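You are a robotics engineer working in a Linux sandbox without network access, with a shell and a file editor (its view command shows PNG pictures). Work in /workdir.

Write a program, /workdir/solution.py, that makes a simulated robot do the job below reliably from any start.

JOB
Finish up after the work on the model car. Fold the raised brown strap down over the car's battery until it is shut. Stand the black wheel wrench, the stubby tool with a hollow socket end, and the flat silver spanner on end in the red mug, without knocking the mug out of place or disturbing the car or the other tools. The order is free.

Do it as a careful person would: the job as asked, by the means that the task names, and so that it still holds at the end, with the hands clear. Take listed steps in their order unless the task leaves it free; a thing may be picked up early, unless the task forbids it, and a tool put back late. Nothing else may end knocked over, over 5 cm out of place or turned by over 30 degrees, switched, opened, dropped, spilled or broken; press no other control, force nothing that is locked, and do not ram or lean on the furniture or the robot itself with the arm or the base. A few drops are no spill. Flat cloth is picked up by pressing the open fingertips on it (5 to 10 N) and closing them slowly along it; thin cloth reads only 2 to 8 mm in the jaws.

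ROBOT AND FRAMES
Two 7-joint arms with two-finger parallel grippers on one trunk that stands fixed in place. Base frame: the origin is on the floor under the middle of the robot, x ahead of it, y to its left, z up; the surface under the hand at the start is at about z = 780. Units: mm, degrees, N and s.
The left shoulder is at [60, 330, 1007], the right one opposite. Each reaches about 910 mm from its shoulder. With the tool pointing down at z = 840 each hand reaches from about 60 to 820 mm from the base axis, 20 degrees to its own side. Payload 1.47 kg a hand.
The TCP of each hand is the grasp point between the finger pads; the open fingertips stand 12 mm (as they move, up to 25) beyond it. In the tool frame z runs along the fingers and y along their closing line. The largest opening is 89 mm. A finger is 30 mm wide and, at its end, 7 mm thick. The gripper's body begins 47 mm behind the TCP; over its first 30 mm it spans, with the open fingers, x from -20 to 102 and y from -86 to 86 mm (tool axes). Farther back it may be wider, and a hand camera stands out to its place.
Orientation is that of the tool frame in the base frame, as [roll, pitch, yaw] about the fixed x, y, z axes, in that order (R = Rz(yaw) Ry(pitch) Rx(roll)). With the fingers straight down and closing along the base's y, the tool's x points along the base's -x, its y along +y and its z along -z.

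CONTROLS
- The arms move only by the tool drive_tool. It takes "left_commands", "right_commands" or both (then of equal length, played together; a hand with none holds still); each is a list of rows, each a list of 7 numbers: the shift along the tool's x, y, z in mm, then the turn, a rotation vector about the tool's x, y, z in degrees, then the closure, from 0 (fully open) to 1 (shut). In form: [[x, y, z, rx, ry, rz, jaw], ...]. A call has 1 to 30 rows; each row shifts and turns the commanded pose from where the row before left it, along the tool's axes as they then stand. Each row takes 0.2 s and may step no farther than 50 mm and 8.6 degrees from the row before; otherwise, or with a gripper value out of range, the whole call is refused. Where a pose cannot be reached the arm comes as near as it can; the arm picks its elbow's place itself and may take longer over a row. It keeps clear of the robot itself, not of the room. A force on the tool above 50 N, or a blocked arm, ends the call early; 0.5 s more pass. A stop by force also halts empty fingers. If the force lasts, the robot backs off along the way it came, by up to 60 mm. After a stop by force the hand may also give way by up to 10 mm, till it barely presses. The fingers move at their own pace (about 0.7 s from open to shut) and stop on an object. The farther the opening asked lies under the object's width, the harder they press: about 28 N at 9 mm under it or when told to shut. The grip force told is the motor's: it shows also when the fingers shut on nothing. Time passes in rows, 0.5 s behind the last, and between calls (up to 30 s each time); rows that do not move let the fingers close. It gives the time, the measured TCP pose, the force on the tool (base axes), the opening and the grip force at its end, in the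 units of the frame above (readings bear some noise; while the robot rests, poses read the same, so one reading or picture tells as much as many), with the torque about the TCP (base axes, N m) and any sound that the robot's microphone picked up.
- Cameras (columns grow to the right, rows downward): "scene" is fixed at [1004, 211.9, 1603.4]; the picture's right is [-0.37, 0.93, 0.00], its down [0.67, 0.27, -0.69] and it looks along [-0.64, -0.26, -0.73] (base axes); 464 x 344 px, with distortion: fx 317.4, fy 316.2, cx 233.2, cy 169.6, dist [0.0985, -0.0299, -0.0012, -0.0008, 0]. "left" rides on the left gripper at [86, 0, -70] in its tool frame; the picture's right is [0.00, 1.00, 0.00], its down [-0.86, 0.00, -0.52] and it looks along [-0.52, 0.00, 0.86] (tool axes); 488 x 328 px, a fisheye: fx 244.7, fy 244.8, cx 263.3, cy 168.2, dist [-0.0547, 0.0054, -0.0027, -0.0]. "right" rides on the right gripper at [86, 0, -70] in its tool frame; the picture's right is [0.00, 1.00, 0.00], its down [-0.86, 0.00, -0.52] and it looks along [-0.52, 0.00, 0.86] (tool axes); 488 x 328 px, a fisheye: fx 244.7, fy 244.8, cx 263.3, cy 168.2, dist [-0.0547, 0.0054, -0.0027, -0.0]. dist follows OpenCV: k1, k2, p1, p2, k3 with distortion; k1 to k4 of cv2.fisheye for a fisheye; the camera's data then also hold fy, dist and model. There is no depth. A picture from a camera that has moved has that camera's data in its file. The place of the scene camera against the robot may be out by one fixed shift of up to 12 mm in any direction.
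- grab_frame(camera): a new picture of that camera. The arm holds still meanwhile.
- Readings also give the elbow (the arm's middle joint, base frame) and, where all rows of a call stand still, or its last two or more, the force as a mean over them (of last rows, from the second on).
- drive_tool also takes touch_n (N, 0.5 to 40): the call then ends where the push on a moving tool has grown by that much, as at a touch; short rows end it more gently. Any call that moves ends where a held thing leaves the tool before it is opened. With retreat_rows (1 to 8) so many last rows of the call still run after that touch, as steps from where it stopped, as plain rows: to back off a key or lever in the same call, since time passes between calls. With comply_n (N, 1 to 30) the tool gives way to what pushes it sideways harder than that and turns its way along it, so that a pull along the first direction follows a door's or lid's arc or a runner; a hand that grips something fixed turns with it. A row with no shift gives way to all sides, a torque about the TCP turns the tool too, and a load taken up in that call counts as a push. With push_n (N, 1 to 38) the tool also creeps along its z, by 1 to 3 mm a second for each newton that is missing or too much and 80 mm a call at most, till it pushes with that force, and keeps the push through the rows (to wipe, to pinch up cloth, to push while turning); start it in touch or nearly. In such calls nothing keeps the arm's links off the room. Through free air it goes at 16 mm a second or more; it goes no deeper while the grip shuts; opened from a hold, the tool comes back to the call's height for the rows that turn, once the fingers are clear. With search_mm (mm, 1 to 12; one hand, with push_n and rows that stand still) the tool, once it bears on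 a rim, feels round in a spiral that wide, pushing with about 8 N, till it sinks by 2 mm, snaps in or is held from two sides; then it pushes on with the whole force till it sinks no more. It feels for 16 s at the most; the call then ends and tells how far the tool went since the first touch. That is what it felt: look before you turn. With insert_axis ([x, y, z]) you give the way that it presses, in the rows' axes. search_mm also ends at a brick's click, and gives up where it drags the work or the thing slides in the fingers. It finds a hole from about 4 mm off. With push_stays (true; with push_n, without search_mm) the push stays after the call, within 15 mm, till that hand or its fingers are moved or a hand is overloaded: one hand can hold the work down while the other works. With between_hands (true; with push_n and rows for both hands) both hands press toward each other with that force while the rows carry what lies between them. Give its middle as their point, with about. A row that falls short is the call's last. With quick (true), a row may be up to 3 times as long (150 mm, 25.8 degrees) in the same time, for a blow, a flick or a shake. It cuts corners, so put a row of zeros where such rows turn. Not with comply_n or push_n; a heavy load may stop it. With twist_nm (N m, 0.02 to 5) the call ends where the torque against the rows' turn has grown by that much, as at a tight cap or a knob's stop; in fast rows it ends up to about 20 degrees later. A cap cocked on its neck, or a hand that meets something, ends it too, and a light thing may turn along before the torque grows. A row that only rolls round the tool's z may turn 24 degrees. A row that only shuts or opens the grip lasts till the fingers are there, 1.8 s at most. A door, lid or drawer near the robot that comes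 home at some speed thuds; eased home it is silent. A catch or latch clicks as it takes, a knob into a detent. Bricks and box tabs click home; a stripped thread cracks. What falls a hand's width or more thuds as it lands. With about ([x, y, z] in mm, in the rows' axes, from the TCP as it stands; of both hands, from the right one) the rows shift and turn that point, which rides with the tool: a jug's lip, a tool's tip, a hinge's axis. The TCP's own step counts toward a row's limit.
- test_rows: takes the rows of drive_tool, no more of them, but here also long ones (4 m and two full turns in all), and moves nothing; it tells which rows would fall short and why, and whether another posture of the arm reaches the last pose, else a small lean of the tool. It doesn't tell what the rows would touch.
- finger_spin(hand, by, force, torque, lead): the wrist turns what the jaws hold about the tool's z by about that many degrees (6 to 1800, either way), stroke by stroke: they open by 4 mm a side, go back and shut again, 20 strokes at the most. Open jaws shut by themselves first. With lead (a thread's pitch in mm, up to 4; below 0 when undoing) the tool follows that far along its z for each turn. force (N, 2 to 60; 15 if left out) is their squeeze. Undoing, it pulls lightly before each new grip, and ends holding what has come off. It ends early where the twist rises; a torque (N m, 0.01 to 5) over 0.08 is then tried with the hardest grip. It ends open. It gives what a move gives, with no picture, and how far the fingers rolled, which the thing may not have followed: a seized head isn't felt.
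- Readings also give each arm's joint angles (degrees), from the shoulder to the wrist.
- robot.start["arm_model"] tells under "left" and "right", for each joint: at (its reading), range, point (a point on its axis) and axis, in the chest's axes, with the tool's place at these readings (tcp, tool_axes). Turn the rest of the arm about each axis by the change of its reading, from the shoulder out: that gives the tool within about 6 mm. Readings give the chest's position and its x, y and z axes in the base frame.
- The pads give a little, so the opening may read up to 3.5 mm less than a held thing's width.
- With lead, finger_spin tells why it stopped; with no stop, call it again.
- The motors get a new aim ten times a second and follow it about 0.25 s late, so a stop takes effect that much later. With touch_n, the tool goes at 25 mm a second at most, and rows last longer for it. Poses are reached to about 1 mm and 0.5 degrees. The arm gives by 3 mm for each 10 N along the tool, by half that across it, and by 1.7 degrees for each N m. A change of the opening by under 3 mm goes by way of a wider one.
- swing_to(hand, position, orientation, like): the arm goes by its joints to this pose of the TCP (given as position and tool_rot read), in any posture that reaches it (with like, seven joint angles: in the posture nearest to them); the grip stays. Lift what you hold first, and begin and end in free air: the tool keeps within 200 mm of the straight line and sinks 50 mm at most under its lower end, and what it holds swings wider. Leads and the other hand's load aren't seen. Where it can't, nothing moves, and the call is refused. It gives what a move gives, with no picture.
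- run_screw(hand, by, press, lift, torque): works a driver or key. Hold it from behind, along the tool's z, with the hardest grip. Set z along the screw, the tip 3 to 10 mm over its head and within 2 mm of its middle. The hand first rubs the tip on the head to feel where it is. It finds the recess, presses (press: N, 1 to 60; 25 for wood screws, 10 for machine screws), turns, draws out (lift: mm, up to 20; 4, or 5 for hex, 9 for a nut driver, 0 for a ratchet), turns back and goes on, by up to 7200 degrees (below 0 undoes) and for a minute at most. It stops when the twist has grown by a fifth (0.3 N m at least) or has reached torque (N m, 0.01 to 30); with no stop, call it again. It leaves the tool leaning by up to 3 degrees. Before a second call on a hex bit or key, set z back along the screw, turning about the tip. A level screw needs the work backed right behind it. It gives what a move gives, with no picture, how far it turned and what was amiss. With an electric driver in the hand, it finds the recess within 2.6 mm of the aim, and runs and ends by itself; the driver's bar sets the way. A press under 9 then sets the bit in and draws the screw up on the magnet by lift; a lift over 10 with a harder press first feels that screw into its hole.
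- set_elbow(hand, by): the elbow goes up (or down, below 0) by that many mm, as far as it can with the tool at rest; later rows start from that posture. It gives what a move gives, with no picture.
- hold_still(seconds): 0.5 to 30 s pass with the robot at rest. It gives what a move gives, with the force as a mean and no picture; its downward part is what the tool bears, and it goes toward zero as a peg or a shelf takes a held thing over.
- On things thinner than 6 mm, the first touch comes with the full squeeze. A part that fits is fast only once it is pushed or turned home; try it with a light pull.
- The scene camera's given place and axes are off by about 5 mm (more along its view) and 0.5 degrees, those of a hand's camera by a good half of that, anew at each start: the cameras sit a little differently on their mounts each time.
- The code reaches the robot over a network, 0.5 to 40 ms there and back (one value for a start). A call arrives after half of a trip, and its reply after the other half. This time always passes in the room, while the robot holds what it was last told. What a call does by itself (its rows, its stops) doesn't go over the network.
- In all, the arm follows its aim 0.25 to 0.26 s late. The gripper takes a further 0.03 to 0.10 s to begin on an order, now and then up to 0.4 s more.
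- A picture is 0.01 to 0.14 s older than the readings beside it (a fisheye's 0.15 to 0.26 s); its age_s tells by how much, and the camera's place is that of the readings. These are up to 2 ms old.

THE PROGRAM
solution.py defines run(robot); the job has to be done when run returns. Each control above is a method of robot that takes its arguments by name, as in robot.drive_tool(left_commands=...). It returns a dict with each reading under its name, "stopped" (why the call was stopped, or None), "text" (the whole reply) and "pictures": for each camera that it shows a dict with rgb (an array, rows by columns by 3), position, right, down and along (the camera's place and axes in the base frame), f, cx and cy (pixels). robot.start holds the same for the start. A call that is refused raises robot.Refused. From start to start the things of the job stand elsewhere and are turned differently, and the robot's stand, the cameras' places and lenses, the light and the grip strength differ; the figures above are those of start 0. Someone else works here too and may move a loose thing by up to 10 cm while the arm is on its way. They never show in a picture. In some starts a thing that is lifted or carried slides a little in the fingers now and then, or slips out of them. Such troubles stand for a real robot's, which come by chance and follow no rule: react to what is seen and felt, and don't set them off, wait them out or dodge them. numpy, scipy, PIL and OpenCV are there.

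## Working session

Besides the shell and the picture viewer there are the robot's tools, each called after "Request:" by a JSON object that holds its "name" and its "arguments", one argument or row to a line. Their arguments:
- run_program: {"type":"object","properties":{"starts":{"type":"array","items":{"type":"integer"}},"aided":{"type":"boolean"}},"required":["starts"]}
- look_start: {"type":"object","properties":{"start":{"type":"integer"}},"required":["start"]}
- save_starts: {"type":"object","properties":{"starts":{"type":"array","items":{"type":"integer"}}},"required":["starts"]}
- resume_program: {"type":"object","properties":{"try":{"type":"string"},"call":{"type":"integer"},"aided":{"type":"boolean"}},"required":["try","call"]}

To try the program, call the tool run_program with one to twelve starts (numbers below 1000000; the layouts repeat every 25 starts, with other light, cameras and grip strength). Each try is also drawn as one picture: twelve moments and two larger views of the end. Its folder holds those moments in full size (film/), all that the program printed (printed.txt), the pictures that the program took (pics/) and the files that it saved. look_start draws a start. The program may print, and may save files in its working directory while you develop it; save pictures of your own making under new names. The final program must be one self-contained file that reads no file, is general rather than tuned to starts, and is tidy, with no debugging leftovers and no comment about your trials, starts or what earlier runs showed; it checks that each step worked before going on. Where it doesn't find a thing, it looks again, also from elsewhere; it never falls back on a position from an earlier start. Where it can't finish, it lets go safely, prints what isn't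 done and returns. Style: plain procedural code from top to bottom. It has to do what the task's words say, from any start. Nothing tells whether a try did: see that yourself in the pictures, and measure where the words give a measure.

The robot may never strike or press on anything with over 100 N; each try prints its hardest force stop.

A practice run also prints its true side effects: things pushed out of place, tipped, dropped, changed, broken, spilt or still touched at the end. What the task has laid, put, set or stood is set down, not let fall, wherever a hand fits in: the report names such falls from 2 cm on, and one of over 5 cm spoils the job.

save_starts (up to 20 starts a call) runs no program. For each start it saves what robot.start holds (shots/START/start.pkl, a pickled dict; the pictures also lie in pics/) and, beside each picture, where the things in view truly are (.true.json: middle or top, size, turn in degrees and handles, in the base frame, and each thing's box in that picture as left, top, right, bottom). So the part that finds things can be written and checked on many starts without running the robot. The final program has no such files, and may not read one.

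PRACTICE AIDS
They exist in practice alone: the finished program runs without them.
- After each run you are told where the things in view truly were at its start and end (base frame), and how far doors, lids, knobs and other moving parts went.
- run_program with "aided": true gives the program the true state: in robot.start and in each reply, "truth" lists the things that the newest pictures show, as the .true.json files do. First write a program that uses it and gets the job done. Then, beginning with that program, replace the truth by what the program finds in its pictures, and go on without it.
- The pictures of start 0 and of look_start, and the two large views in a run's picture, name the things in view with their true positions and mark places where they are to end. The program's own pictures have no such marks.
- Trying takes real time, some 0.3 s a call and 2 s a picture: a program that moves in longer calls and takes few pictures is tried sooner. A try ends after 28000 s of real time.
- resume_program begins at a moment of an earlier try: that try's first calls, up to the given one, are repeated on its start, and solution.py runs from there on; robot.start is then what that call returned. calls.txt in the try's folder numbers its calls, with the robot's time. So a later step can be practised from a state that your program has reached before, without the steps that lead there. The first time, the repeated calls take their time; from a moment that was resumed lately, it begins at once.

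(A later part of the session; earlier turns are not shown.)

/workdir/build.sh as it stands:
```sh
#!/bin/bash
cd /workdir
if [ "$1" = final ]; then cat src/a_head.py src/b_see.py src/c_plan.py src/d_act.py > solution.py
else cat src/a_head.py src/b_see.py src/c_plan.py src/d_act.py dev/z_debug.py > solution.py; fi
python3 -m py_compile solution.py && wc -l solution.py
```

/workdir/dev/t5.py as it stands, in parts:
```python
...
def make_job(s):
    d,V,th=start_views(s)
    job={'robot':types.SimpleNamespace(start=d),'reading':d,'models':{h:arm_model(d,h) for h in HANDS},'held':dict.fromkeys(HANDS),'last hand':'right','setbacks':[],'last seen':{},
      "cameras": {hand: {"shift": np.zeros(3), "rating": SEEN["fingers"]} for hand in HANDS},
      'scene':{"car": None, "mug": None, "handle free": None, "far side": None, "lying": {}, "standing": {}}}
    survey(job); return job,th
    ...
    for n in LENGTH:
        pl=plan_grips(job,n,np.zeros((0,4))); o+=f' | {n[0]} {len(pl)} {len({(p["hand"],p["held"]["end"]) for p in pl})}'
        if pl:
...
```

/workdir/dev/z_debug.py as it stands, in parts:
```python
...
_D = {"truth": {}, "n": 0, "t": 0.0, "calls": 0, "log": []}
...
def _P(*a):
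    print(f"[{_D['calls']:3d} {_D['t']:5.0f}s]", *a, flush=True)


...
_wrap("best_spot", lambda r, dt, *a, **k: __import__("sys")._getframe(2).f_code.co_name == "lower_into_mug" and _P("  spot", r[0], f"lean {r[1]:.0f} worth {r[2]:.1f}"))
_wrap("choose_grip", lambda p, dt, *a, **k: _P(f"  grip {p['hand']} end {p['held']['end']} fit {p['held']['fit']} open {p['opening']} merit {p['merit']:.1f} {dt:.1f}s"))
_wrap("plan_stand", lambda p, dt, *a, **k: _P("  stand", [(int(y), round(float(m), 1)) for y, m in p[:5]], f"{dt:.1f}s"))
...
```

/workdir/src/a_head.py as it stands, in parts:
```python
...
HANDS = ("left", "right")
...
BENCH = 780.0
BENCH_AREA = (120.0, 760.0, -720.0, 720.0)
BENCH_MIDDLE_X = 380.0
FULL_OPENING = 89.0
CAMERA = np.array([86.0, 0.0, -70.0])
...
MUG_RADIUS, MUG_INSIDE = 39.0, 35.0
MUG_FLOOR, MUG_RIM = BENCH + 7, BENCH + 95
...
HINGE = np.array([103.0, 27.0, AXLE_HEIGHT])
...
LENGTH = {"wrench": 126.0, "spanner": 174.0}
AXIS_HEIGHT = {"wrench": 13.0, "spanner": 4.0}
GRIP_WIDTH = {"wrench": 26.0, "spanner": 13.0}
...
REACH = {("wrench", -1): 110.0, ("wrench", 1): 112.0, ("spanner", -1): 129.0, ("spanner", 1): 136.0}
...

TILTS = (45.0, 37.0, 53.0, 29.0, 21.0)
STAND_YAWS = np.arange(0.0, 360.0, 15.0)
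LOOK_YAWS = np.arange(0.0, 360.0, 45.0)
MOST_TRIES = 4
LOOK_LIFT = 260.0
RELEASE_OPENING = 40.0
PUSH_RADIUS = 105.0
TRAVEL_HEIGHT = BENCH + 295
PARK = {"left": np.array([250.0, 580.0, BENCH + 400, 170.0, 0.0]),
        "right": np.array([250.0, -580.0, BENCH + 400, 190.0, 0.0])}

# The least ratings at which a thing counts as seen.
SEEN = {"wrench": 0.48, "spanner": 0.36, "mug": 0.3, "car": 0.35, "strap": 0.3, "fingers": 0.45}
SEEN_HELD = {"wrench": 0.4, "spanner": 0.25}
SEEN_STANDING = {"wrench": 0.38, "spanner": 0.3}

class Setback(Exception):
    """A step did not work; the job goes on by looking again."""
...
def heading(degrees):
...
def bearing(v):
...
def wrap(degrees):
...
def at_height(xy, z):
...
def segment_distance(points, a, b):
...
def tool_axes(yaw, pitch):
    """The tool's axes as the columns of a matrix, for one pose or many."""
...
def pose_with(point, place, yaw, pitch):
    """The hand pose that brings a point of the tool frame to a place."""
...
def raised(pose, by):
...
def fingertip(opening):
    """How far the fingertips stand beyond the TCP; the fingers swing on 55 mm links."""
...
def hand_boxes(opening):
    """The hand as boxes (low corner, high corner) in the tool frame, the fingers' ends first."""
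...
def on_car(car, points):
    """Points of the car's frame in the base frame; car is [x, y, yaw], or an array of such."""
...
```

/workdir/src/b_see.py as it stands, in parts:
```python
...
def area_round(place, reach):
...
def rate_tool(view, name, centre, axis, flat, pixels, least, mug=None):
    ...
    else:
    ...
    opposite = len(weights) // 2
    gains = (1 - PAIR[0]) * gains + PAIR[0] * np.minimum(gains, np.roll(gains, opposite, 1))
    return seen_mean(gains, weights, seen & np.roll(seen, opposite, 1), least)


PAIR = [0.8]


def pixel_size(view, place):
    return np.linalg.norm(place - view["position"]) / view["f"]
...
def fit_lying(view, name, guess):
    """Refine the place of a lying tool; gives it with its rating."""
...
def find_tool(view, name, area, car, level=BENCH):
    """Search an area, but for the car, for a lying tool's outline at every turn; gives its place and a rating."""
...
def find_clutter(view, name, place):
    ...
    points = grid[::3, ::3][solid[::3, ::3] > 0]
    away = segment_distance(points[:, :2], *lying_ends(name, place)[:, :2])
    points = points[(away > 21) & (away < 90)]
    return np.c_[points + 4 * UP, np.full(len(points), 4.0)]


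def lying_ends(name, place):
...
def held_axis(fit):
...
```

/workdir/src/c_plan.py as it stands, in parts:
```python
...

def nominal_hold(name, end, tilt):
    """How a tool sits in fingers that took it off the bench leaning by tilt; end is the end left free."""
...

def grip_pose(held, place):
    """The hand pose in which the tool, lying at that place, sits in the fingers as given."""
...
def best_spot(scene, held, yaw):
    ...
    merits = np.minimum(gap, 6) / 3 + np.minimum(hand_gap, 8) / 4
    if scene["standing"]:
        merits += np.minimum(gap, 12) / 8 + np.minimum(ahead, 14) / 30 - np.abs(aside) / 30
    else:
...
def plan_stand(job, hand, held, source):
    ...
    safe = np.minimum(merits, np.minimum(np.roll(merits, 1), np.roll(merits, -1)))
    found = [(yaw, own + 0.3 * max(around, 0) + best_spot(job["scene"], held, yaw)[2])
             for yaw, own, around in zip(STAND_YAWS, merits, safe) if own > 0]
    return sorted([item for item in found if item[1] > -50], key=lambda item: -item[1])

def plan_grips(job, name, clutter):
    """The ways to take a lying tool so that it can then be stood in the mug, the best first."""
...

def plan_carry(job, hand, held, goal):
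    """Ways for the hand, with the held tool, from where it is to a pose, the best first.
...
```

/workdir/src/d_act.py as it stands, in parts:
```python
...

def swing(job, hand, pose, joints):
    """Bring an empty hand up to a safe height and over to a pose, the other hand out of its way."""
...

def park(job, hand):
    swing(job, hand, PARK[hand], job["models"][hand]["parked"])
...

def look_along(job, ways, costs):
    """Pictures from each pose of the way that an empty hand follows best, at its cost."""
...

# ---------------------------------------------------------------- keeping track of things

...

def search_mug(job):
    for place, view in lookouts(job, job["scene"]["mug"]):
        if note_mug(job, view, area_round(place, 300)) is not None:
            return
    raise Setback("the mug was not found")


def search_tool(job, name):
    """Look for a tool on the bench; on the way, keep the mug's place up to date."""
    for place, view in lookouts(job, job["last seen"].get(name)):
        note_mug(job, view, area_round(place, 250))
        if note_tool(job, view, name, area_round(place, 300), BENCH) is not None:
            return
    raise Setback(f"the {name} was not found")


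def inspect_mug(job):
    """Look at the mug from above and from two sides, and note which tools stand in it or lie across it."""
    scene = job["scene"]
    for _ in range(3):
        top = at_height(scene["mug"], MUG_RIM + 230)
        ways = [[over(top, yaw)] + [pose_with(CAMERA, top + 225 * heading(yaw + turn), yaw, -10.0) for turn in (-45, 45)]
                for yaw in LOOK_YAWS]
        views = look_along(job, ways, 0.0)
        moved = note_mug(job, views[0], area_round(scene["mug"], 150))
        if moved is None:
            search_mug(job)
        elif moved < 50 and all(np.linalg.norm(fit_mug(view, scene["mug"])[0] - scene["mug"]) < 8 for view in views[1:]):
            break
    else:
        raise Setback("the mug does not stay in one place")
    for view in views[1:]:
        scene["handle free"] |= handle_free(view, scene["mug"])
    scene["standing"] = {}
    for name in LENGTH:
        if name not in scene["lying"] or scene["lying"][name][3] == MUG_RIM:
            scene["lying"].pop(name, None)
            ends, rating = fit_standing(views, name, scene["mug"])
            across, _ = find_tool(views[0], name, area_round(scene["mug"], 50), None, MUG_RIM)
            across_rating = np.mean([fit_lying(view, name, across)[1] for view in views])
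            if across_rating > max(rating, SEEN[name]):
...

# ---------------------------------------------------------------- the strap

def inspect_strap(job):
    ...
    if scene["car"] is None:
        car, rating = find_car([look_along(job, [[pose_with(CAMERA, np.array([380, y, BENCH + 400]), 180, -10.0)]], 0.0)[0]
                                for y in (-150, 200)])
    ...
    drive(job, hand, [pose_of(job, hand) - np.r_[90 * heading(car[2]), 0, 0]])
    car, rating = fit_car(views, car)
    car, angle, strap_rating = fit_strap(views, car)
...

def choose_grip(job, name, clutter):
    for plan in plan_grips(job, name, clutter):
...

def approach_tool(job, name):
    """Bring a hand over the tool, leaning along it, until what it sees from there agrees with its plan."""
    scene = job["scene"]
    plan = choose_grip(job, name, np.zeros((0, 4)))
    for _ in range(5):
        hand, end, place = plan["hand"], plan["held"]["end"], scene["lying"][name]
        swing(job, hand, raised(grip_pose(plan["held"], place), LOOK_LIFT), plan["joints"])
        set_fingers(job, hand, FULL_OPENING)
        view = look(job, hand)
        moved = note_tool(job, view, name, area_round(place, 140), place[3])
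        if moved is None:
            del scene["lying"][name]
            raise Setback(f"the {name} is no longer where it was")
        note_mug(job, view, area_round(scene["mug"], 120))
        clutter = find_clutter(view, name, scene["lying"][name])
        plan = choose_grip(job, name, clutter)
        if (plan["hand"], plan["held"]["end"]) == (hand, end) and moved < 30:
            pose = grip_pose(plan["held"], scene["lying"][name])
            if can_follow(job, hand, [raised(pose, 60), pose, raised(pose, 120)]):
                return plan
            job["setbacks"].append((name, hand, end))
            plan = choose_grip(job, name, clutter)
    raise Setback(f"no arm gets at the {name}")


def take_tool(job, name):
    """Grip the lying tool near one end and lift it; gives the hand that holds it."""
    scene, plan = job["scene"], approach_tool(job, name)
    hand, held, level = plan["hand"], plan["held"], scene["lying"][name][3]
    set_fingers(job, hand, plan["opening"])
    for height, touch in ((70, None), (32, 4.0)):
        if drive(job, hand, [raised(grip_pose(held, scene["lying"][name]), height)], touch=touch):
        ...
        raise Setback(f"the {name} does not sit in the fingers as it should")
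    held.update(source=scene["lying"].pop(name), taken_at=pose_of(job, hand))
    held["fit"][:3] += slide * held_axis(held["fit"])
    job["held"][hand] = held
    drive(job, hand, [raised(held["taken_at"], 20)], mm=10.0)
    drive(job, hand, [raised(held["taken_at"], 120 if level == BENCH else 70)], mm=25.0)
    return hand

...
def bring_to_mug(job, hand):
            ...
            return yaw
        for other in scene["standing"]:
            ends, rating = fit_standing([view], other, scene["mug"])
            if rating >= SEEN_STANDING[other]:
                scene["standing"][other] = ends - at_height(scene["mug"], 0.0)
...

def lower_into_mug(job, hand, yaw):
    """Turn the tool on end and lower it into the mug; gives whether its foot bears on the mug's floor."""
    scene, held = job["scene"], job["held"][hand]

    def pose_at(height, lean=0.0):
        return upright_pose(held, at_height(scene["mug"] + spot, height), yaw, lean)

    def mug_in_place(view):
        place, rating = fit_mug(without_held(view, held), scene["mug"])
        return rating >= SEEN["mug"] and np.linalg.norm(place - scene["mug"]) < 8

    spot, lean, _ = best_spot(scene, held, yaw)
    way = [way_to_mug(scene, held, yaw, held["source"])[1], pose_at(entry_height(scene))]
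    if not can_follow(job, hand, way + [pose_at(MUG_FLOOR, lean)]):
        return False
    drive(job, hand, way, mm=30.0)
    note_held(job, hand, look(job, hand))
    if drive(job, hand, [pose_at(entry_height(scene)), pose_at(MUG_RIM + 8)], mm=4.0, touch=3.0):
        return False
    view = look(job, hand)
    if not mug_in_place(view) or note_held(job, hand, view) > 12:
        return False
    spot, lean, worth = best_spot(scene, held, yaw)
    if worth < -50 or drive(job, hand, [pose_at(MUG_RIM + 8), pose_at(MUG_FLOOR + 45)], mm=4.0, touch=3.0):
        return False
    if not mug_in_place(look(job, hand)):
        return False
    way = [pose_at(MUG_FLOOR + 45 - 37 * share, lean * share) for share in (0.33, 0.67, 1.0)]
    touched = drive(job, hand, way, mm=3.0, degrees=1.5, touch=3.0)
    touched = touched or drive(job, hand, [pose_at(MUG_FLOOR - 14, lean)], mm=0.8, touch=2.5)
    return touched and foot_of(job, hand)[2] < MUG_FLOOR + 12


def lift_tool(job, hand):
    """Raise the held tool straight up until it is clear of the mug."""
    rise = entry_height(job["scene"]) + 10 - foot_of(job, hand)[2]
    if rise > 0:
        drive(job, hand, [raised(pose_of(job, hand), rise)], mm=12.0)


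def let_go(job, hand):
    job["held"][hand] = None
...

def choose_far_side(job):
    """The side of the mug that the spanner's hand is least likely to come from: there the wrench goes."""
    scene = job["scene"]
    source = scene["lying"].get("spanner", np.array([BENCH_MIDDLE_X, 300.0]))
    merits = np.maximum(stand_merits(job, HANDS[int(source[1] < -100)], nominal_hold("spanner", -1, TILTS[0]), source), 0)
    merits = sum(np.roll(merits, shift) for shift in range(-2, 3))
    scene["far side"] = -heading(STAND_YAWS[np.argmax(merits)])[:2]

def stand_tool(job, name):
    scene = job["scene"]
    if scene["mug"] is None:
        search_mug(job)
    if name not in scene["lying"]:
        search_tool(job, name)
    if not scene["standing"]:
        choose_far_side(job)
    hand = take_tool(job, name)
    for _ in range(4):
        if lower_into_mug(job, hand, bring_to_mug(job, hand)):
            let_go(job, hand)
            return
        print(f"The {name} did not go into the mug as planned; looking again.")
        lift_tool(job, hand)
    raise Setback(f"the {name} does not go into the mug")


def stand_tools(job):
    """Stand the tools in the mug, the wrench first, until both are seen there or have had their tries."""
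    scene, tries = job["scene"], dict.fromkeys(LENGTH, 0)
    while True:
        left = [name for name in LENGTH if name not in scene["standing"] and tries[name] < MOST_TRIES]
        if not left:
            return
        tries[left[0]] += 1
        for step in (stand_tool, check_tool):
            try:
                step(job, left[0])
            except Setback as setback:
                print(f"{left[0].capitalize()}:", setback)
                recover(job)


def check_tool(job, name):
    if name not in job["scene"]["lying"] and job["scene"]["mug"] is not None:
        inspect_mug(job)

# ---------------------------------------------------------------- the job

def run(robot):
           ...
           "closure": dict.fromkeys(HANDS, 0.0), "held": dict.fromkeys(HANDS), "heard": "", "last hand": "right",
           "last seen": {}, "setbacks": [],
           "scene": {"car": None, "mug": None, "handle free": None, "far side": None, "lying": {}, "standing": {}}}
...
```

View /workdir/view/a.png

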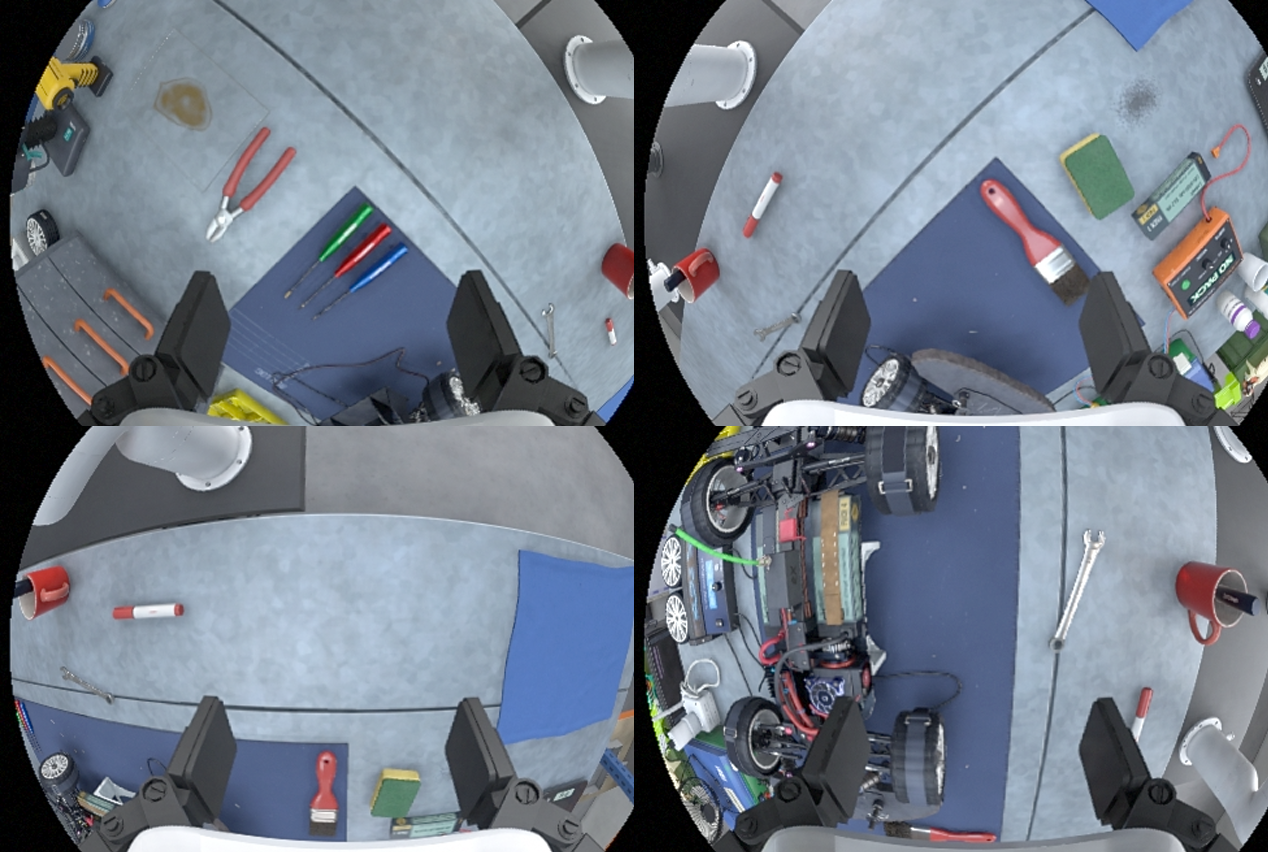

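```bash
cd /workdir && python3 - <<'E'
def sub(p, a, b, new):
    s=open(p).read(); i=s.index(a); j=s.index(b,i) if b else len(s)
    open(p,'w').write(s[:i]+new+s[j:])
def rep(p, old, new):
    s=open(p).read(); assert s.count(old)==1,(p,old,s.count(old)); open(p,'w').write(s.replace(old,new))
A,B,C,D=('src/'+n+'.py' for n in('a_head','b_see','c_plan','d_act'))
rep(A,'BENCH_AREA = (120.0, 760.0, -720.0, 720.0)','BENCH_AREA = (150.0, 600.0, -560.0, 560.0)')
rep(A,'''SEEN = {"wrench": 0.48, "spanner": 0.36,''','''SEEN = {"wrench": 0.45, "spanner": 0.3,''')
rep(A,'SEEN_HELD = {"wrench": 0.4, "spanner": 0.25}','SEEN_HELD = {"wrench": 0.35, "spanner": 0.22}')
rep(A,'SEEN_STANDING = {"wrench": 0.38, "spanner": 0.3}','SEEN_STANDING = {"wrench": 0.3, "spanner": 0.19}')
rep(A,'MOST_TRIES = 4','MOST_STEPS = 14')
rep(A,'TILTS = (45.0, 37.0, 53.0, 29.0, 21.0)','TILTS = (45.0, 37.0, 53.0, 29.0, 21.0)\nSHIFT_TILTS = (20.0, 0.0, 40.0)')
rep(B,'''    gains = (1 - PAIR[0]) * gains + PAIR[0] * np.minimum(gains, np.roll(gains, opposite, 1))''','''    gains = 0.2 * gains + 0.8 * np.minimum(gains, np.roll(gains, opposite, 1))''')
rep(B,'PAIR = [0.8]\n\n\n','')
rep(B,'''    away = segment_distance(points[:, :2], *lying_ends(name, place)[:, :2])
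    points = points[(away > 21) & (away < 90)]
''','''    points = points[segment_distance(points[:, :2], *lying_ends(name, place)[:, :2]) > 21]
''')

sub(C,'def nominal_hold','def grip_pose','''def nominal_hold(name, end, tilt, reach):
    """How a tool sits in fingers that took it off the bench leaning by tilt, so far from the end left free."""
    fit = np.array([0.0, 0.0, 0.0, tilt])
    grip = np.array([-15.0, 0, fingertip(GRIP_WIDTH[name])]) + AXIS_HEIGHT[name] * tool_axes(0, tilt)[2]
    fit[:3] = grip + reach * held_axis(fit)
    return {"name": name, "end": end, "grip": grip, "fit": fit, "can stand": reach == REACH[name, end]}


''')
rep(C,'''    if scene["standing"]:
        merits += np.minimum(gap, 12) / 8''','''    if scene["standing"] or name == "spanner":
        merits += np.minimum(gap, 12) / 8''')
sub(C,'def plan_grips','def plan_carry','''def plan_grips(job, holds):
    """The ways to take a lying tool in one of the given holds, the best first."""
    name, plans = holds[0]["name"], []
    place = job["scene"]["lying"][name]
    poses = np.array([grip_pose(held, place) for held in holds])
    openings = [GRIP_WIDTH[name] + spare for spare in (20, 10)]
    finger_gaps = np.array([hand_gaps(poses, hand_boxes(opening), job["scene"]["clutter"]) for opening in openings])
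    for hand in HANDS:
        ways = [[raised(pose, LOOK_LIFT), raised(pose, 60), pose] for pose in poses]
        spheres = obstacles(job, hand, but=name)
        if place[3] == MUG_RIM:
            spheres = spheres[(spheres[:, 2] > MUG_RIM) | (np.linalg.norm(spheres[:, :2] - place[:2], axis=1) > 130)]
        merits, joints = rate_ways(job, hand, ways, hand_boxes(openings[0]), spheres)
        for k in np.flatnonzero(merits > 0):
            narrow = int(finger_gaps[0, k] < 4)
            worth = (merits[k] + np.clip(finger_gaps[narrow, k], -4, 6) / 4 - 0.3 * narrow
                     - abs(holds[k]["fit"][3] - holds[0]["fit"][3]) / 25 + 0.2 * (holds[k]["end"] == -1)
                     - job["setbacks"].count((name, hand, holds[k]["end"])))
            plans.append({"hand": hand, "held": holds[k], "opening": openings[narrow], "joints": joints[k],
                          "merit": worth})
    return sorted(plans, key=lambda plan: -plan["merit"])


def choose_grip(job, name):
    """The best grip from which the tool can be stood in the mug; failing that, one to shift it to a better place."""
    holds = [nominal_hold(name, end, tilt, REACH[name, end]) for end in (1, -1) for tilt in TILTS]
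    for plan in plan_grips(job, holds):
        if plan["merit"] > 1 and plan_stand(job, plan["hand"], plan["held"], job["scene"]["lying"][name]):
            return plan
    plans = plan_grips(job, [nominal_hold(name, end, tilt, LENGTH[name] / 2 + offset)
                             for end in (1, -1) for tilt in SHIFT_TILTS for offset in (0, 35, -35)])
    if not plans:
        raise Setback(f"no way to grip the {name} is free")
    return plans[0]


def free_places(job, hand, held):
    """Places on the bare bench, near where the held tool came from, to lay it down; the roomiest first."""
    name, source = held["name"], held["source"]
    places = np.array([[BENCH_MIDDLE_X + dx, source[1] + dy, source[2] + turn, BENCH]
                       for dx in (-60, -20, 20) for dy in range(-150, 151, 50) for turn in range(-90, 91, 45)])
    spheres = obstacles(job, hand, but=name)
    everything = np.vstack([spheres, job["scene"]["clutter"]])
    room = np.array([(segment_distance(everything[:, :3], *lying_ends(name, place)) - everything[:, 3]).min()
                     for place in places])
    ways = [[raised(grip_pose(held, place), height) for height in (100, 0)] for place in places]
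    merits = rate_ways(job, hand, ways, hand_boxes(RELEASE_OPENING), spheres, (0,))[0]
    merits += np.minimum(room, 110) / 40 - np.linalg.norm((places - source)[:, :3], axis=1) / 200
    return [places[k] for k in np.argsort(-merits) if merits[k] > -50 and room[k] > 25]


''')

sub(D,'def swing(','def park','''def swing_once(job, hand, pose, joints):
    """Gives whether the robot had a way to the pose."""
    orientation = Rotation.from_matrix(tool_axes(pose[3], pose[4])).as_euler("xyz", degrees=True)
    try:
        job["reading"] = job["robot"].swing_to(hand=hand, position=pose[:3].tolist(), orientation=orientation.tolist(),
                                               like=joints.tolist())
    except job["robot"].Refused:
        return False
    job["last hand"] = hand
    if not note_aim(job, hand, pose[None]):
        raise Setback(f"the {hand} arm did not arrive: {job['reading']['stopped']}")
    return True


def swing(job, hand, pose, joints):
    """Bring an empty hand up to a safe height and over to a pose, the other hand out of its way."""
    other, model = HANDS[hand == "left"], job["models"][hand]
    if pose is not PARK[hand] and np.linalg.norm(pose_of(job, other)[:3] - PARK[other][:3]) > 20:
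        park(job, other)
    now = pose_of(job, hand)
    if now[2] < TRAVEL_HEIGHT - 30:
        drive(job, hand, [raised(now, TRAVEL_HEIGHT - now[2])])
    if not swing_once(job, hand, pose, joints):
        between_joints = (joints_of(job, hand) + joints)[None] / 2
        tcp, axes, _, _ = forward(model, between_joints)
        halfway = np.r_[tcp[0, :2], TRAVEL_HEIGHT + 40, bearing(axes[0, :, 1]) + 90, 0.0]
        if not (swing_once(job, hand, halfway, solve(model, between_joints, halfway[None], 15)[0][0])
                and swing_once(job, hand, pose, joints)):
            raise Setback(f"the {hand} arm cannot swing to where it should")


''')
sub(D,'def look_along','# ---------------------------------------------------------------- keeping','''def look_from(job, poses, costs=0.0):
    """A picture from that one of the poses, each with its cost, which an empty hand reaches best."""
    choices = []
    for hand in HANDS:
        merits, joints = rate_ways(job, hand, [[pose] for pose in poses], hand_boxes(FULL_OPENING),
                                   obstacles(job, hand), (-25, 0, 25))
        merits -= costs + np.abs(joints - joints_of(job, hand)).max(1) / 400 + 0.4 * (hand != job["last hand"])
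        choices += [(merits[k], hand, poses[k], joints[k]) for k in np.flatnonzero(merits > -50)]
    for _, hand, pose, joints in sorted(choices, key=lambda choice: -choice[0])[:6]:
        try:
            swing(job, hand, pose, joints)
        except Setback as setback:
            print("Looking from elsewhere:", setback)
            continue
        set_fingers(job, hand, FULL_OPENING)
        return look(job, hand)
    raise Setback("no hand gets to where it should look from")


def look_over(job, place):
    """A picture of a place on the bench from above."""
    return look_from(job, [pose_with(CAMERA, at_height(place, BENCH + 390) + 40 * heading(yaw), yaw, 12.0)
                           for yaw in LOOK_YAWS + 17 * job["steps"]])


def lookouts(job, near):
    """Pictures for a search along the whole bench, the nearest to a place first."""
    places = [(400, -250), (400, 250), (280, 0), (500, 0), (350, -450), (350, 450)]
    for place in sorted(places, key=lambda place: 0 if near is None else np.hypot(*(near[:2] - place))):
        try:
            yield place, look_over(job, place)
        except Setback as setback:
            print("Skipped a look:", setback)


''')
sub(D,'def search_mug','# ---------------------------------------------------------------- the strap','''def search_mug(job):
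    for place, view in lookouts(job, job["scene"]["mug"]):
        if note_mug(job, view, area_round(place, 280)) is not None:
            return
    raise Setback("the mug was not found")


def views_of_mug(job):
    """Pictures of the mug from above and from two sides, with the bare bench behind it where that can be."""
    scene, yaws = job["scene"], LOOK_YAWS + 17 * job["steps"]
    for _ in range(4):
        views = [look_over(job, scene["mug"])]
        moved = note_mug(job, views[0], area_round(scene["mug"], 150))
        if moved is None:
            search_mug(job)
        elif moved < 50:
            poses = [pose_with(CAMERA, at_height(scene["mug"], MUG_RIM + 230) + 225 * heading(yaw), yaw, -10.0)
                     for yaw in yaws]
            costs = np.abs(scene["mug"][0] - 180 * heading(yaws)[:, 0] - BENCH_MIDDLE_X) / 500
            views.append(look_from(job, poses, costs))
            apart = np.abs(wrap(yaws - pose_of(job, job["last hand"])[3]))
            views.append(look_from(job, poses, costs + np.abs(apart - 100) / 50))
            if all(np.linalg.norm(fit_mug(view, scene["mug"])[0] - scene["mug"]) < 9 for view in views[1:]):
                return views
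    raise Setback("the mug does not stay in one place")


def inspect_mug(job):
    """Note which tools stand in the mug or lie across it."""
    scene, views = job["scene"], views_of_mug(job)
    for view in views[1:]:
        scene["handle free"] |= handle_free(view, scene["mug"])
    scene["standing"] = {}
    for name in LENGTH:
        if name not in scene["lying"] or scene["lying"][name][3] == MUG_RIM:
            scene["lying"].pop(name, None)
            ends, rating = fit_standing(views, name, scene["mug"])
            across, _ = find_tool(views[0], name, area_round(scene["mug"], 50), None, MUG_RIM)
            if np.mean([fit_lying(view, name, across)[1] for view in views]) > max(rating, SEEN[name]):
                scene["lying"][name] = across
            elif rating >= SEEN_STANDING[name]:
                scene["standing"][name] = ends - at_height(scene["mug"], 0.0)
                if name == "wrench":
                    views = [without_wrench(view, ends) for view in views]


def locate(job, name):
    """Look for a tool where it was last, then in the mug, then along the whole bench."""
    scene, near = job["scene"], job["last seen"].get(name)
    if near is not None and np.linalg.norm(near[:2] - scene["mug"]) > MUG_RADIUS:
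        if note_tool(job, look_over(job, near), name, area_round(near, 220), BENCH) is not None:
            return
    if near is not None:
        inspect_mug(job)
        if name in scene["standing"] or name in scene["lying"]:
            return
    for place, view in lookouts(job, near):
        if note_tool(job, view, name, area_round(place, 220), BENCH) is not None:
            return
    job["last seen"][name] = scene["mug"]
    raise Setback(f"the {name} was not found")


''')
sub(D,'''        car, rating = find_car([look_along(''','''    car, rating = fit_car(views, car)''','''        car, rating = find_car([look_from(job, [pose_with(CAMERA, np.array([380, y, BENCH + 400]), 180, -10.0)])
                                for y in (-150, 200)])
        if rating < SEEN["car"]:
            raise Setback("the car was not found")
        scene["car"] = car
    car, views = scene["car"], []
    for offset in ([0, -20, 0], [0, 140, 0], [-90, 60, 0]):
        poses = [pose_with(CAMERA, on_car(car, HINGE + offset + [-back, 0, height])[0], car[2] + 180, pitch)
                 for back, height, pitch in STRAP_LOOKS]
        views.append(look_from(job, poses, 0.3 * np.arange(len(poses))))
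''')
rep(A,'PUSH_RADIUS = 105.0\n','''PUSH_RADIUS = 105.0
# For looks at the strap: how far the camera is back from its hinge and above it, and the hand's pitch.
STRAP_LOOKS = ((160, 280, -8.0), (200, 260, -18.0), (250, 250, -28.0), (300, 250, -32.0))
''')
sub(D,'def choose_grip','def take_tool','''def approach_tool(job, name):
    """Bring a hand over the tool, leaning along it, until what it sees from there agrees with its plan."""
    scene = job["scene"]
    scene["clutter"] = np.zeros((0, 4))
    plan = choose_grip(job, name)
    for _ in range(6):
        hand, end, place = plan["hand"], plan["held"]["end"], scene["lying"][name]
        try:
            swing(job, hand, raised(grip_pose(plan["held"], place), LOOK_LIFT), plan["joints"])
        except Setback:
            job["setbacks"].append((name, hand, end))
            raise
        set_fingers(job, hand, FULL_OPENING)
        view = look(job, hand)
        moved = note_tool(job, view, name, area_round(place, 140), place[3])
        if moved is None:
            job["last seen"][name] = scene["lying"].pop(name)
            raise Setback(f"the {name} is no longer where it was")
        note_mug(job, view, area_round(scene["mug"], 120))
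        scene["clutter"] = find_clutter(view, name, scene["lying"][name])
        plan = choose_grip(job, name)
        if (plan["hand"], plan["held"]["end"]) == (hand, end) and moved < 30:
            pose = grip_pose(plan["held"], scene["lying"][name])
            if can_follow(job, hand, [raised(pose, 60), pose, raised(pose, 120)]):
                return plan
            job["setbacks"].append((name, hand, end))
            plan = choose_grip(job, name)
    raise Setback(f"no arm gets at the {name}")


''')
rep(D,'''    held.update(source=scene["lying"].pop(name), taken_at=pose_of(job, hand))
    held["fit"][:3] += slide * held_axis(held["fit"])
    job["held"][hand] = held
    drive(job, hand, [raised(held["taken_at"], 20)], mm=10.0)
    drive(job, hand, [raised(held["taken_at"], 120 if level == BENCH else 70)], mm=25.0)
''','''    held["source"] = scene["lying"].pop(name)
    held["fit"][:3] += slide * held_axis(held["fit"])
    job["held"][hand], pose = held, pose_of(job, hand)
    drive(job, hand, [raised(pose, 20)], mm=10.0)
    drive(job, hand, [raised(pose, 120 if level == BENCH else 70)], mm=25.0)
''')
rep(D,'''        for other in scene["standing"]:
            ends, rating = fit_standing([view], other, scene["mug"])
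            if rating >= SEEN_STANDING[other]:''','''        for other in scene["standing"]:
            ends, rating = fit_standing([view], other, scene["mug"])
            if rating >= SEEN_STANDING[other] + 0.1:''')
sub(D,'def lower_into_mug','def lift_tool','''def lower_into_mug(job, hand, yaw):
    """Turn the tool on end and lower it into the mug; gives whether its foot bears on the mug's floor."""
    scene, held = job["scene"], job["held"][hand]

    def pose_at(height, share=0.0):
        """Into an empty mug the foot goes at its middle; the share tells how far it is from there to its spot."""
        foot = scene["mug"] + spot * (1.0 if scene["standing"] else share)
        return upright_pose(held, at_height(foot, height), yaw, lean * share)

    def mug_in_place(view):
        place, rating = fit_mug(without_held(view, held), scene["mug"])
        return rating >= SEEN["mug"] - 0.08 and np.linalg.norm(place - scene["mug"]) < 8

    spot, lean, _ = best_spot(scene, held, yaw)
    way = [way_to_mug(scene, held, yaw, held["source"])[1], pose_at(entry_height(scene))]
    if not can_follow(job, hand, way + [pose_at(MUG_FLOOR, 1.0)]):
        job["bad yaws"].append(yaw)
        return False
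    drive(job, hand, way, mm=30.0)
    note_held(job, hand, look(job, hand))
    if drive(job, hand, [pose_at(entry_height(scene)), pose_at(MUG_RIM + 8)], mm=4.0, touch=3.0):
        job["bad yaws"].append(yaw)
        return False
    view = look(job, hand)
    if not mug_in_place(view) or note_held(job, hand, view) > 12:
        return False
    spot, lean, worth = best_spot(scene, held, yaw)
    if worth < -50 or drive(job, hand, [pose_at(MUG_RIM + 8), pose_at(MUG_FLOOR + 45)], mm=4.0, touch=3.0):
        job["bad yaws"].append(yaw)
        return False
    if not mug_in_place(look(job, hand)):
        return False
    way = [pose_at(MUG_FLOOR + 45 - 37 * share, share) for share in (0.33, 0.67, 1.0)]
    touched = drive(job, hand, way, mm=3.0, degrees=1.5, touch=3.0)
    touched = touched or drive(job, hand, [pose_at(MUG_FLOOR - 14, 1.0)], mm=0.8, touch=2.5)
    if touched and foot_of(job, hand)[2] < MUG_FLOOR + 12:
        return True
    job["bad yaws"].append(yaw)
    return False


''')
rep(C,'''    found = [(yaw, own + 0.3 * max(around, 0) + best_spot(job["scene"], held, yaw)[2])
             for yaw, own, around in zip(STAND_YAWS, merits, safe) if own > 0]''','''    failed = (np.abs(wrap(STAND_YAWS[:, None] - job["bad yaws"])) < 25).sum(1)
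    found = [(yaw, worth + best_spot(job["scene"], held, yaw)[2])
             for yaw, worth in zip(STAND_YAWS, merits + 0.3 * np.maximum(safe, 0) - failed) if worth > -50]''')
sub(D,'def let_go','def choose_far_side','''def open_hand(job, hand):
    job["last seen"][job["held"][hand]["name"]] = foot_of(job, hand)
    job["held"][hand] = None
    set_fingers(job, hand, RELEASE_OPENING)


def let_go(job, hand):
    """Leave the tool standing in the mug and draw the fingers back off it."""
    open_hand(job, hand)
    clear = backed_off(pose_of(job, hand))
    drive(job, hand, [clear], mm=8.0)
    drive(job, hand, [raised(clear, max(TRAVEL_HEIGHT - clear[2], 0))])


def lay_down(job, hand):
    """Lay the held tool on a free place of the bench or, with no way to one, on what is under it."""
    held = job["held"][hand]
    if np.linalg.norm(foot_of(job, hand)[:2] - job["scene"]["mug"]) < MUG_RADIUS:
        lift_tool(job, hand)
    for place in free_places(job, hand, held)[:8]:
        if carry(job, hand, raised(grip_pose(held, place), 100)):
            drive(job, hand, [raised(grip_pose(held, place), 45)])
            break
    now = pose_of(job, hand)
    drive(job, hand, [raised(now, BENCH - now[2])], mm=2.0, touch=3.0)
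    open_hand(job, hand)


def rise(job, hand):
    now = pose_of(job, hand)
    if now[2] < TRAVEL_HEIGHT - 30:
        drive(job, hand, [raised(now, 30)], mm=10.0)
        drive(job, hand, [raised(now, TRAVEL_HEIGHT - now[2])])


def recover(job):
    """After a setback: lay down what is still held, and bring the hands up."""
    for hand in HANDS:
        for _ in range(4):
            try:
                if job["held"][hand] and opening_of(job, hand) < 3:
                    open_hand(job, hand)
                elif job["held"][hand]:
                    lay_down(job, hand)
                rise(job, hand)
                break
            except Setback as setback:
                print("Recovering:", setback)


''')
rep(D,'''nominal_hold("spanner", -1, TILTS[0]), source), 0)''','''held, source), 0)''')
rep(D,'''    source = scene["lying"].get("spanner", np.array([BENCH_MIDDLE_X, 300.0]))
''','''    source = scene["lying"].get("spanner", np.array([BENCH_MIDDLE_X, 300.0]))
    held = nominal_hold("spanner", -1, TILTS[0], REACH["spanner", -1])
''')
sub(D,'def stand_tool(','# ---------------------------------------------------------------- the job','''def stand_tool(job, name):
    job["bad yaws"] = []
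    choose_far_side(job)
    hand = take_tool(job, name)
    if not job["held"][hand]["can stand"]:
        raise Setback(f"the {name} must be shifted to where it can be gripped near its end")
    for _ in range(4):
        if lower_into_mug(job, hand, bring_to_mug(job, hand)):
            let_go(job, hand)
            return
        print(f"The {name} did not go into the mug as planned; looking again.")
        lift_tool(job, hand)
    raise Setback(f"the {name} does not go into the mug")


def stand_tools(job):
    """Stand the tools in the mug, the wrench first, until both are seen there or have had their tries."""
    scene = job["scene"]
    for name in 2 * list(LENGTH):
        for _ in range(MOST_STEPS):
            if name in scene["standing"]:
                break
            try:
                if scene["mug"] is None:
                    search_mug(job)
                elif name in scene["lying"]:
                    stand_tool(job, name)
                else:
                    locate(job, name)
            except Setback as setback:
                print(f"{name.capitalize()}:", setback)
                job["setback count"] += 1
                recover(job)


''')
s=open(D).read().replace('job["steps"]','job["setback count"]').replace('"last seen": {}, "setbacks": [],','"last seen": {}, "setbacks": [], "setback count": 0, "bad yaws": [],').replace('"far side": None, "lying": {}','"far side": None, "clutter": None,\n                     "lying": {}')
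open(D,'w').write(s)
rep(A,'MOST_STEPS = 14','MOST_STEPS = 8')
s=open('dev/t5.py').read().replace("'last seen':{},","'last seen':{},'bad yaws':[],").replace('"lying": {}','"clutter":np.zeros((0,4)),"lying": {}')
s=s.replace("pl=plan_grips(job,n,np.zeros((0,4)));","pl=plan_grips(job,[nominal_hold(n,e,t,REACH[n,e]) for e in (1,-1) for t in TILTS]);")
open('dev/t5.py','w').write(s)
E
./build.sh; cd dev; python3 - <<'E'
from t5 import *
job,th=make_job(13); choose_far_side(job)
p=choose_grip(job,'wrench'); print(p)
p['held']['source']=job['scene']['lying']['wrench']
t=time.time(); print(np.array(free_places(job,p['hand'],p['held'])[:8]),time.time()-t)
E
```

```text
1739 solution.py
{'hand': 'left', 'held': {'name': 'wrench', 'end': 1, 'grip': array([-10.6,   0. ,  12.6]), 'fit': array([15.8,  0. , 22.2, 20. ]), 'can stand': False}, 'opening': 46.0, 'joints': array([ 73.2,   8.3,   0.9,  96.5,   7.9,  56.5, -23.4]), 'merit': np.float64(5.373552823207198)}
[[ 320.  -309.5  310.8  780. ]
 [ 320.  -309.5  220.8  780. ]
 [ 320.  -359.5  265.8  780. ]
 [ 320.  -359.5  310.8  780. ]
 [ 320.  -259.5  355.8  780. ]
 [ 320.  -259.5  175.8  780. ]
 [ 400.  -259.5  220.8  780. ]
 [ 360.  -359.5  310.8  780. ]] 0.5001881122589111
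```

```bash
cd /workdir && python3 - <<'E'
p='dev/z_debug.py'; s=open(p).read()
s=s.replace('''    print(f"[{_D['calls']:3d} {_D['t']:5.0f}s]", *a, flush=True)
''','''    with open("log.txt", "a") as f:
        _print(f"[{_D['calls']:3d} {_D['t']:5.0f}s]", *a, file=f)


_print = print


def print(*a):
    _P("##", *a)
    _print(*a)
''')
s=s.replace('''merit {p['merit']:.1f} {dt:.1f}s"))''','''merit {p['merit']:.1f} stand {p['held']['can stand']} {dt:.1f}s"))''')
open(p,'w').write(s)
E
./build.sh
```

```text
1748 solution.py
```

Request:
{"name": "run_program", "arguments": {
  "starts": [0,2,13,5],
  "aided": true
}}

```text
start 0: the program ran to its end; ended at 262 s after 126 calls; force stops 0; side effects: none; picture: runs/009_start0/film.png
truly, at the start (base frame, mm): wheel wrench middle [413.0, -136.0, 793.0], turned 171.0 degrees; mug middle [231.0, 15.0, 827.0], turned 82.0 degrees; car stand middle [742.0, 34.0, 818.0], turned -90.0 degrees; spanner middle [428.0, 19.0, 784.0], turned -107.0 degrees; left battery strap middle [703.0, -58.0, 953.0], turned to 60.0 degrees (shut 0.0, open 100.0); rear left body pad middle [650.0, -184.0, 955.0], turned to -0.0 degrees (shut -12.0, open 12.0); rear left wheel middle [622.0, -126.0, 880.0], turned -90.0 degrees; rear left tyre warmer middle [621.0, -126.0, 879.0], turned -90.0 degrees; front left wheel middle [622.0, 204.0, 880.0], turned -90.0 degrees; front left tyre warmer middle [622.0, 204.0, 879.0], turned -90.0 degrees; front left steering knuckle middle [632.0, 204.0, 882.0], turned to 0.0 degrees (shut -18.0, open 18.0); marker pen middle [290.0, 230.0, 789.0], turned -90.0 degrees
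truly, at the end (base frame, mm): wheel wrench middle [221.0, -4.0, 850.0], turned -33.0 degrees; mug middle [231.0, 15.0, 827.0], turned 82.0 degrees; car stand middle [742.0, 34.0, 818.0], turned -90.0 degrees; spanner middle [256.0, 13.0, 872.0], turned 24.0 degrees; left battery strap middle [704.0, -15.0, 881.0], turned to -0.0 degrees (shut 0.0, open 100.0)
truly, parts that move: left battery strap turns from 0 (shut) to 100 (open) degrees: 60 at the start, -0 to 60 on the way, -0 at the end; rear left body pad turns from -12 (shut) to 12 (open) degrees: -0 at the start, -0 to -0 on the way, -0 at the end; front left steering knuckle turns from -18 (shut) to 18 (open) degrees: 0 at the start, 0 to 0 on the way, 0 at the end; rear right body pad turns from -12 (shut) to 12 (open) degrees: -0 at the start, -0 to -0 on the way, -0 at the end; right battery strap turns from 0 (shut) to 100 (open) degrees: -0 at the start, -0 to -0 on the way, -0 at the end; motor fan rotor turns from 0 (shut) to 360 (open) degrees: 0 at the start, 0 to 0 on the way, -0 at the end; middle body pad turns from -4 (shut) to 44 (open) degrees: -0 at the start, -0 to -0 on the way, -0 at the end; rear left wheel hub turns from 0 (shut) to 360 (open) degrees: 0 at the start, 0 to 0 on the way, 0 at the end
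Wrench: the wrench has moved
The wrench did not go into the mug as planned; looking again.
The strap is shut and both tools stand in the mug.

start 2: the program ran to its end; ended at 259 s after 117 calls; force stops 0; side effects: none; picture: runs/009_start2/film.png
truly, at the start (base frame, mm): wheel wrench middle [250.0, -278.0, 793.0], turned -40.0 degrees; mug middle [344.0, -26.0, 827.0], turned 77.0 degrees; car stand middle [742.0, 34.0, 818.0], turned -90.0 degrees; spanner middle [407.0, 224.0, 784.0], turned -133.0 degrees; left battery strap middle [703.0, -58.0, 953.0], turned to 60.0 degrees (shut 0.0, open 100.0); rear left body pad middle [650.0, -184.0, 955.0], turned to -0.0 degrees (shut -12.0, open 12.0); front left wheel middle [622.0, 204.0, 880.0], turned -90.0 degrees; rear left wheel middle [622.0, -126.0, 880.0], turned -90.0 degrees; front left tyre warmer middle [622.0, 204.0, 879.0], turned -90.0 degrees; front left steering knuckle middle [632.0, 204.0, 882.0], turned to 0.0 degrees (shut -18.0, open 18.0); rear left tyre warmer middle [621.0, -126.0, 879.0], turned -90.0 degrees
truly, at the end (base frame, mm): wheel wrench middle [321.0, -53.0, 850.0], turned 98.0 degrees; mug middle [344.0, -26.0, 827.0], turned 77.0 degrees; car stand middle [742.0, 34.0, 818.0], turned -90.0 degrees; spanner middle [360.0, -22.0, 867.0], turned -136.0 degrees; left battery strap middle [704.0, -15.0, 881.0], turned to -0.0 degrees (shut 0.0, open 100.0)
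truly, parts that move: left battery strap turns from 0 (shut) to 100 (open) degrees: 60 at the start, -0 to 60 on the way, -0 at the end; rear left body pad turns from -12 (shut) to 12 (open) degrees: -0 at the start, -0 to -0 on the way, -0 at the end; front left steering knuckle turns from -18 (shut) to 18 (open) degrees: 0 at the start, 0 to 0 on the way, 0 at the end; rear right body pad turns from -12 (shut) to 12 (open) degrees: -0 at the start, -0 to -0 on the way, -0 at the end; right battery strap turns from 0 (shut) to 100 (open) degrees: -0 at the start, -0 to -0 on the way, -0 at the end; motor fan rotor turns from 0 (shut) to 360 (open) degrees: 0 at the start, 0 to 0 on the way, -0 at the end; middle body pad turns from -4 (shut) to 44 (open) degrees: -0 at the start, -0 to -0 on the way, -0 at the end; front left body pad turns from -12 (shut) to 12 (open) degrees: -0 at the start, -0 to -0 on the way, -0 at the end
Wrench: the left arm cannot swing to where it should
Spanner: the spanner has moved
The strap is shut and both tools stand in the mug.

start 13: the program ran to its end; ended at 301 s after 166 calls; force stops 0; side effects: none; picture: runs/009_start13/film.png
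truly, at the start (base frame, mm): wheel wrench middle [209.0, -206.0, 793.0], turned -94.0 degrees; mug middle [321.0, -120.0, 827.0], turned -162.0 degrees; car stand middle [742.0, 84.0, 818.0], turned -90.0 degrees; spanner middle [348.0, 331.0, 784.0], turned -103.0 degrees; left battery strap middle [704.0, -8.0, 953.0], turned to 60.0 degrees (shut 0.0, open 100.0); rear left body pad middle [650.0, -134.0, 955.0], turned to -0.0 degrees (shut -12.0, open 12.0); front left wheel nut middle [600.0, 254.0, 880.0], turned -90.0 degrees; marker pen middle [290.0, 280.0, 789.0], turned -90.0 degrees; rear left wheel middle [622.0, -76.0, 880.0], turned -90.0 degrees; rear left tyre warmer middle [621.0, -76.0, 879.0], turned -90.0 degrees; front left wheel middle [622.0, 254.0, 880.0], turned -90.0 degrees; front left tyre warmer middle [622.0, 254.0, 879.0], turned -90.0 degrees; front left steering knuckle middle [632.0, 254.0, 882.0], turned to 0.0 degrees (shut -18.0, open 18.0); motor fan rotor middle [679.0, 150.0, 876.0], turned to 0.0 degrees (shut 0.0, open 360.0); black battery plug middle [689.0, 96.0, 888.0], turned -90.0 degrees; front left body pad middle [690.0, 337.0, 922.0], turned to -0.0 degrees (shut -12.0, open 12.0)
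truly, at the end (base frame, mm): wheel wrench middle [209.0, -206.0, 793.0], turned -94.0 degrees; mug middle [321.0, -120.0, 827.0], turned -162.0 degrees; car stand middle [742.0, 84.0, 818.0], turned -90.0 degrees; spanner middle [356.0, -89.0, 870.0], turned -122.0 degrees; left battery strap middle [704.0, 35.0, 881.0], turned to -0.0 degrees (shut 0.0, open 100.0)
truly, parts that move: left battery strap turns from 0 (shut) to 100 (open) degrees: 60 at the start, -0 to 60 on the way, -0 at the end; rear left body pad turns from -12 (shut) to 12 (open) degrees: -0 at the start, -0 to -0 on the way, -0 at the end; front left steering knuckle turns from -18 (shut) to 18 (open) degrees: 0 at the start, 0 to 0 on the way, 0 at the end; motor fan rotor turns from 0 (shut) to 360 (open) degrees: 0 at the start, 0 to 0 on the way, 0 at the end; front left body pad turns from -12 (shut) to 12 (open) degrees: -0 at the start, -0 to -0 on the way, -0 at the end; rear right body pad turns from -12 (shut) to 12 (open) degrees: -0 at the start, -0 to -0 on the way, -0 at the end; right battery strap turns from 0 (shut) to 100 (open) degrees: -0 at the start, -0 to -0 on the way, -0 at the end; rear left wheel hub turns from 0 (shut) to 360 (open) degrees: 0 at the start, 0 to 0 on the way, 0 at the end
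Wrench: the left arm cannot swing to where it should
Wrench: the left arm cannot swing to where it should
Wrench: the left arm cannot swing to where it should
Wrench: the left arm cannot swing to where it should
Wrench: the left arm cannot swing to where it should
Wrench: the left arm cannot swing to where it should
Wrench: the left arm cannot swing to where it should
Wrench: the left arm cannot swing to where it should
Wrench: the wrench has moved
Wrench: the wrench has moved
Wrench: the wrench has moved
Wrench: the wrench has moved
Wrench: the wrench has moved
Wrench: the wrench has moved
Wrench: the wrench has moved
Wrench: the wrench has moved
Not done: the wrench does not stand in the mug.

start 5: the program ran to its end; ended at 267 s after 125 calls; force stops 0; side effects: none; picture: runs/009_start5/film.png
truly, at the start (base frame, mm): wheel wrench middle [328.0, -95.0, 793.0], turned 90.0 degrees; mug middle [384.0, 41.0, 827.0], turned -1.0 degrees; car stand middle [792.0, -16.0, 818.0], turned -90.0 degrees; spanner middle [376.0, 344.0, 784.0], turned -61.0 degrees; left battery strap middle [753.0, -108.0, 953.0], turned to 60.0 degrees (shut 0.0, open 100.0); marker pen middle [340.0, 180.0, 789.0], turned -90.0 degrees; front left wheel middle [672.0, 154.0, 880.0], turned -90.0 degrees; front left tyre warmer middle [672.0, 154.0, 879.0], turned -90.0 degrees; front left steering knuckle middle [682.0, 154.0, 882.0], turned to 0.0 degrees (shut -18.0, open 18.0); rear left body pad middle [700.0, -234.0, 955.0], turned to -0.0 degrees (shut -12.0, open 12.0)
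truly, at the end (base frame, mm): wheel wrench middle [376.0, 54.0, 850.0], turned 164.0 degrees; mug middle [384.0, 41.0, 827.0], turned -1.0 degrees; car stand middle [792.0, -16.0, 818.0], turned -90.0 degrees; spanner middle [373.0, 9.0, 873.0], turned -76.0 degrees; left battery strap middle [754.0, -65.0, 881.0], turned to -0.0 degrees (shut 0.0, open 100.0)
truly, parts that move: left battery strap turns from 0 (shut) to 100 (open) degrees: 60 at the start, -0 to 60 on the way, -0 at the end; front left steering knuckle turns from -18 (shut) to 18 (open) degrees: 0 at the start, 0 to 0 on the way, 0 at the end; rear left body pad turns from -12 (shut) to 12 (open) degrees: -0 at the start, -0 to -0 on the way, -0 at the end; rear right body pad turns from -12 (shut) to 12 (open) degrees: -0 at the start, -0 to -0 on the way, -0 at the end; right battery strap turns from 0 (shut) to 100 (open) degrees: -0 at the start, -0 to -0 on the way, -0 at the end; motor fan rotor turns from 0 (shut) to 360 (open) degrees: 0 at the start, 0 to 0 on the way, -0 at the end; front left wheel hub turns from 0 (shut) to 360 (open) degrees: -0 at the start, -0 to -0 on the way, -0 at the end; rear left wheel hub turns from 0 (shut) to 360 (open) degrees: 0 at the start, 0 to 0 on the way, 0 at the end
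The wrench did not go into the mug as planned; looking again.
Spanner: the spanner has moved
The strap is shut and both tools stand in the mug.
```

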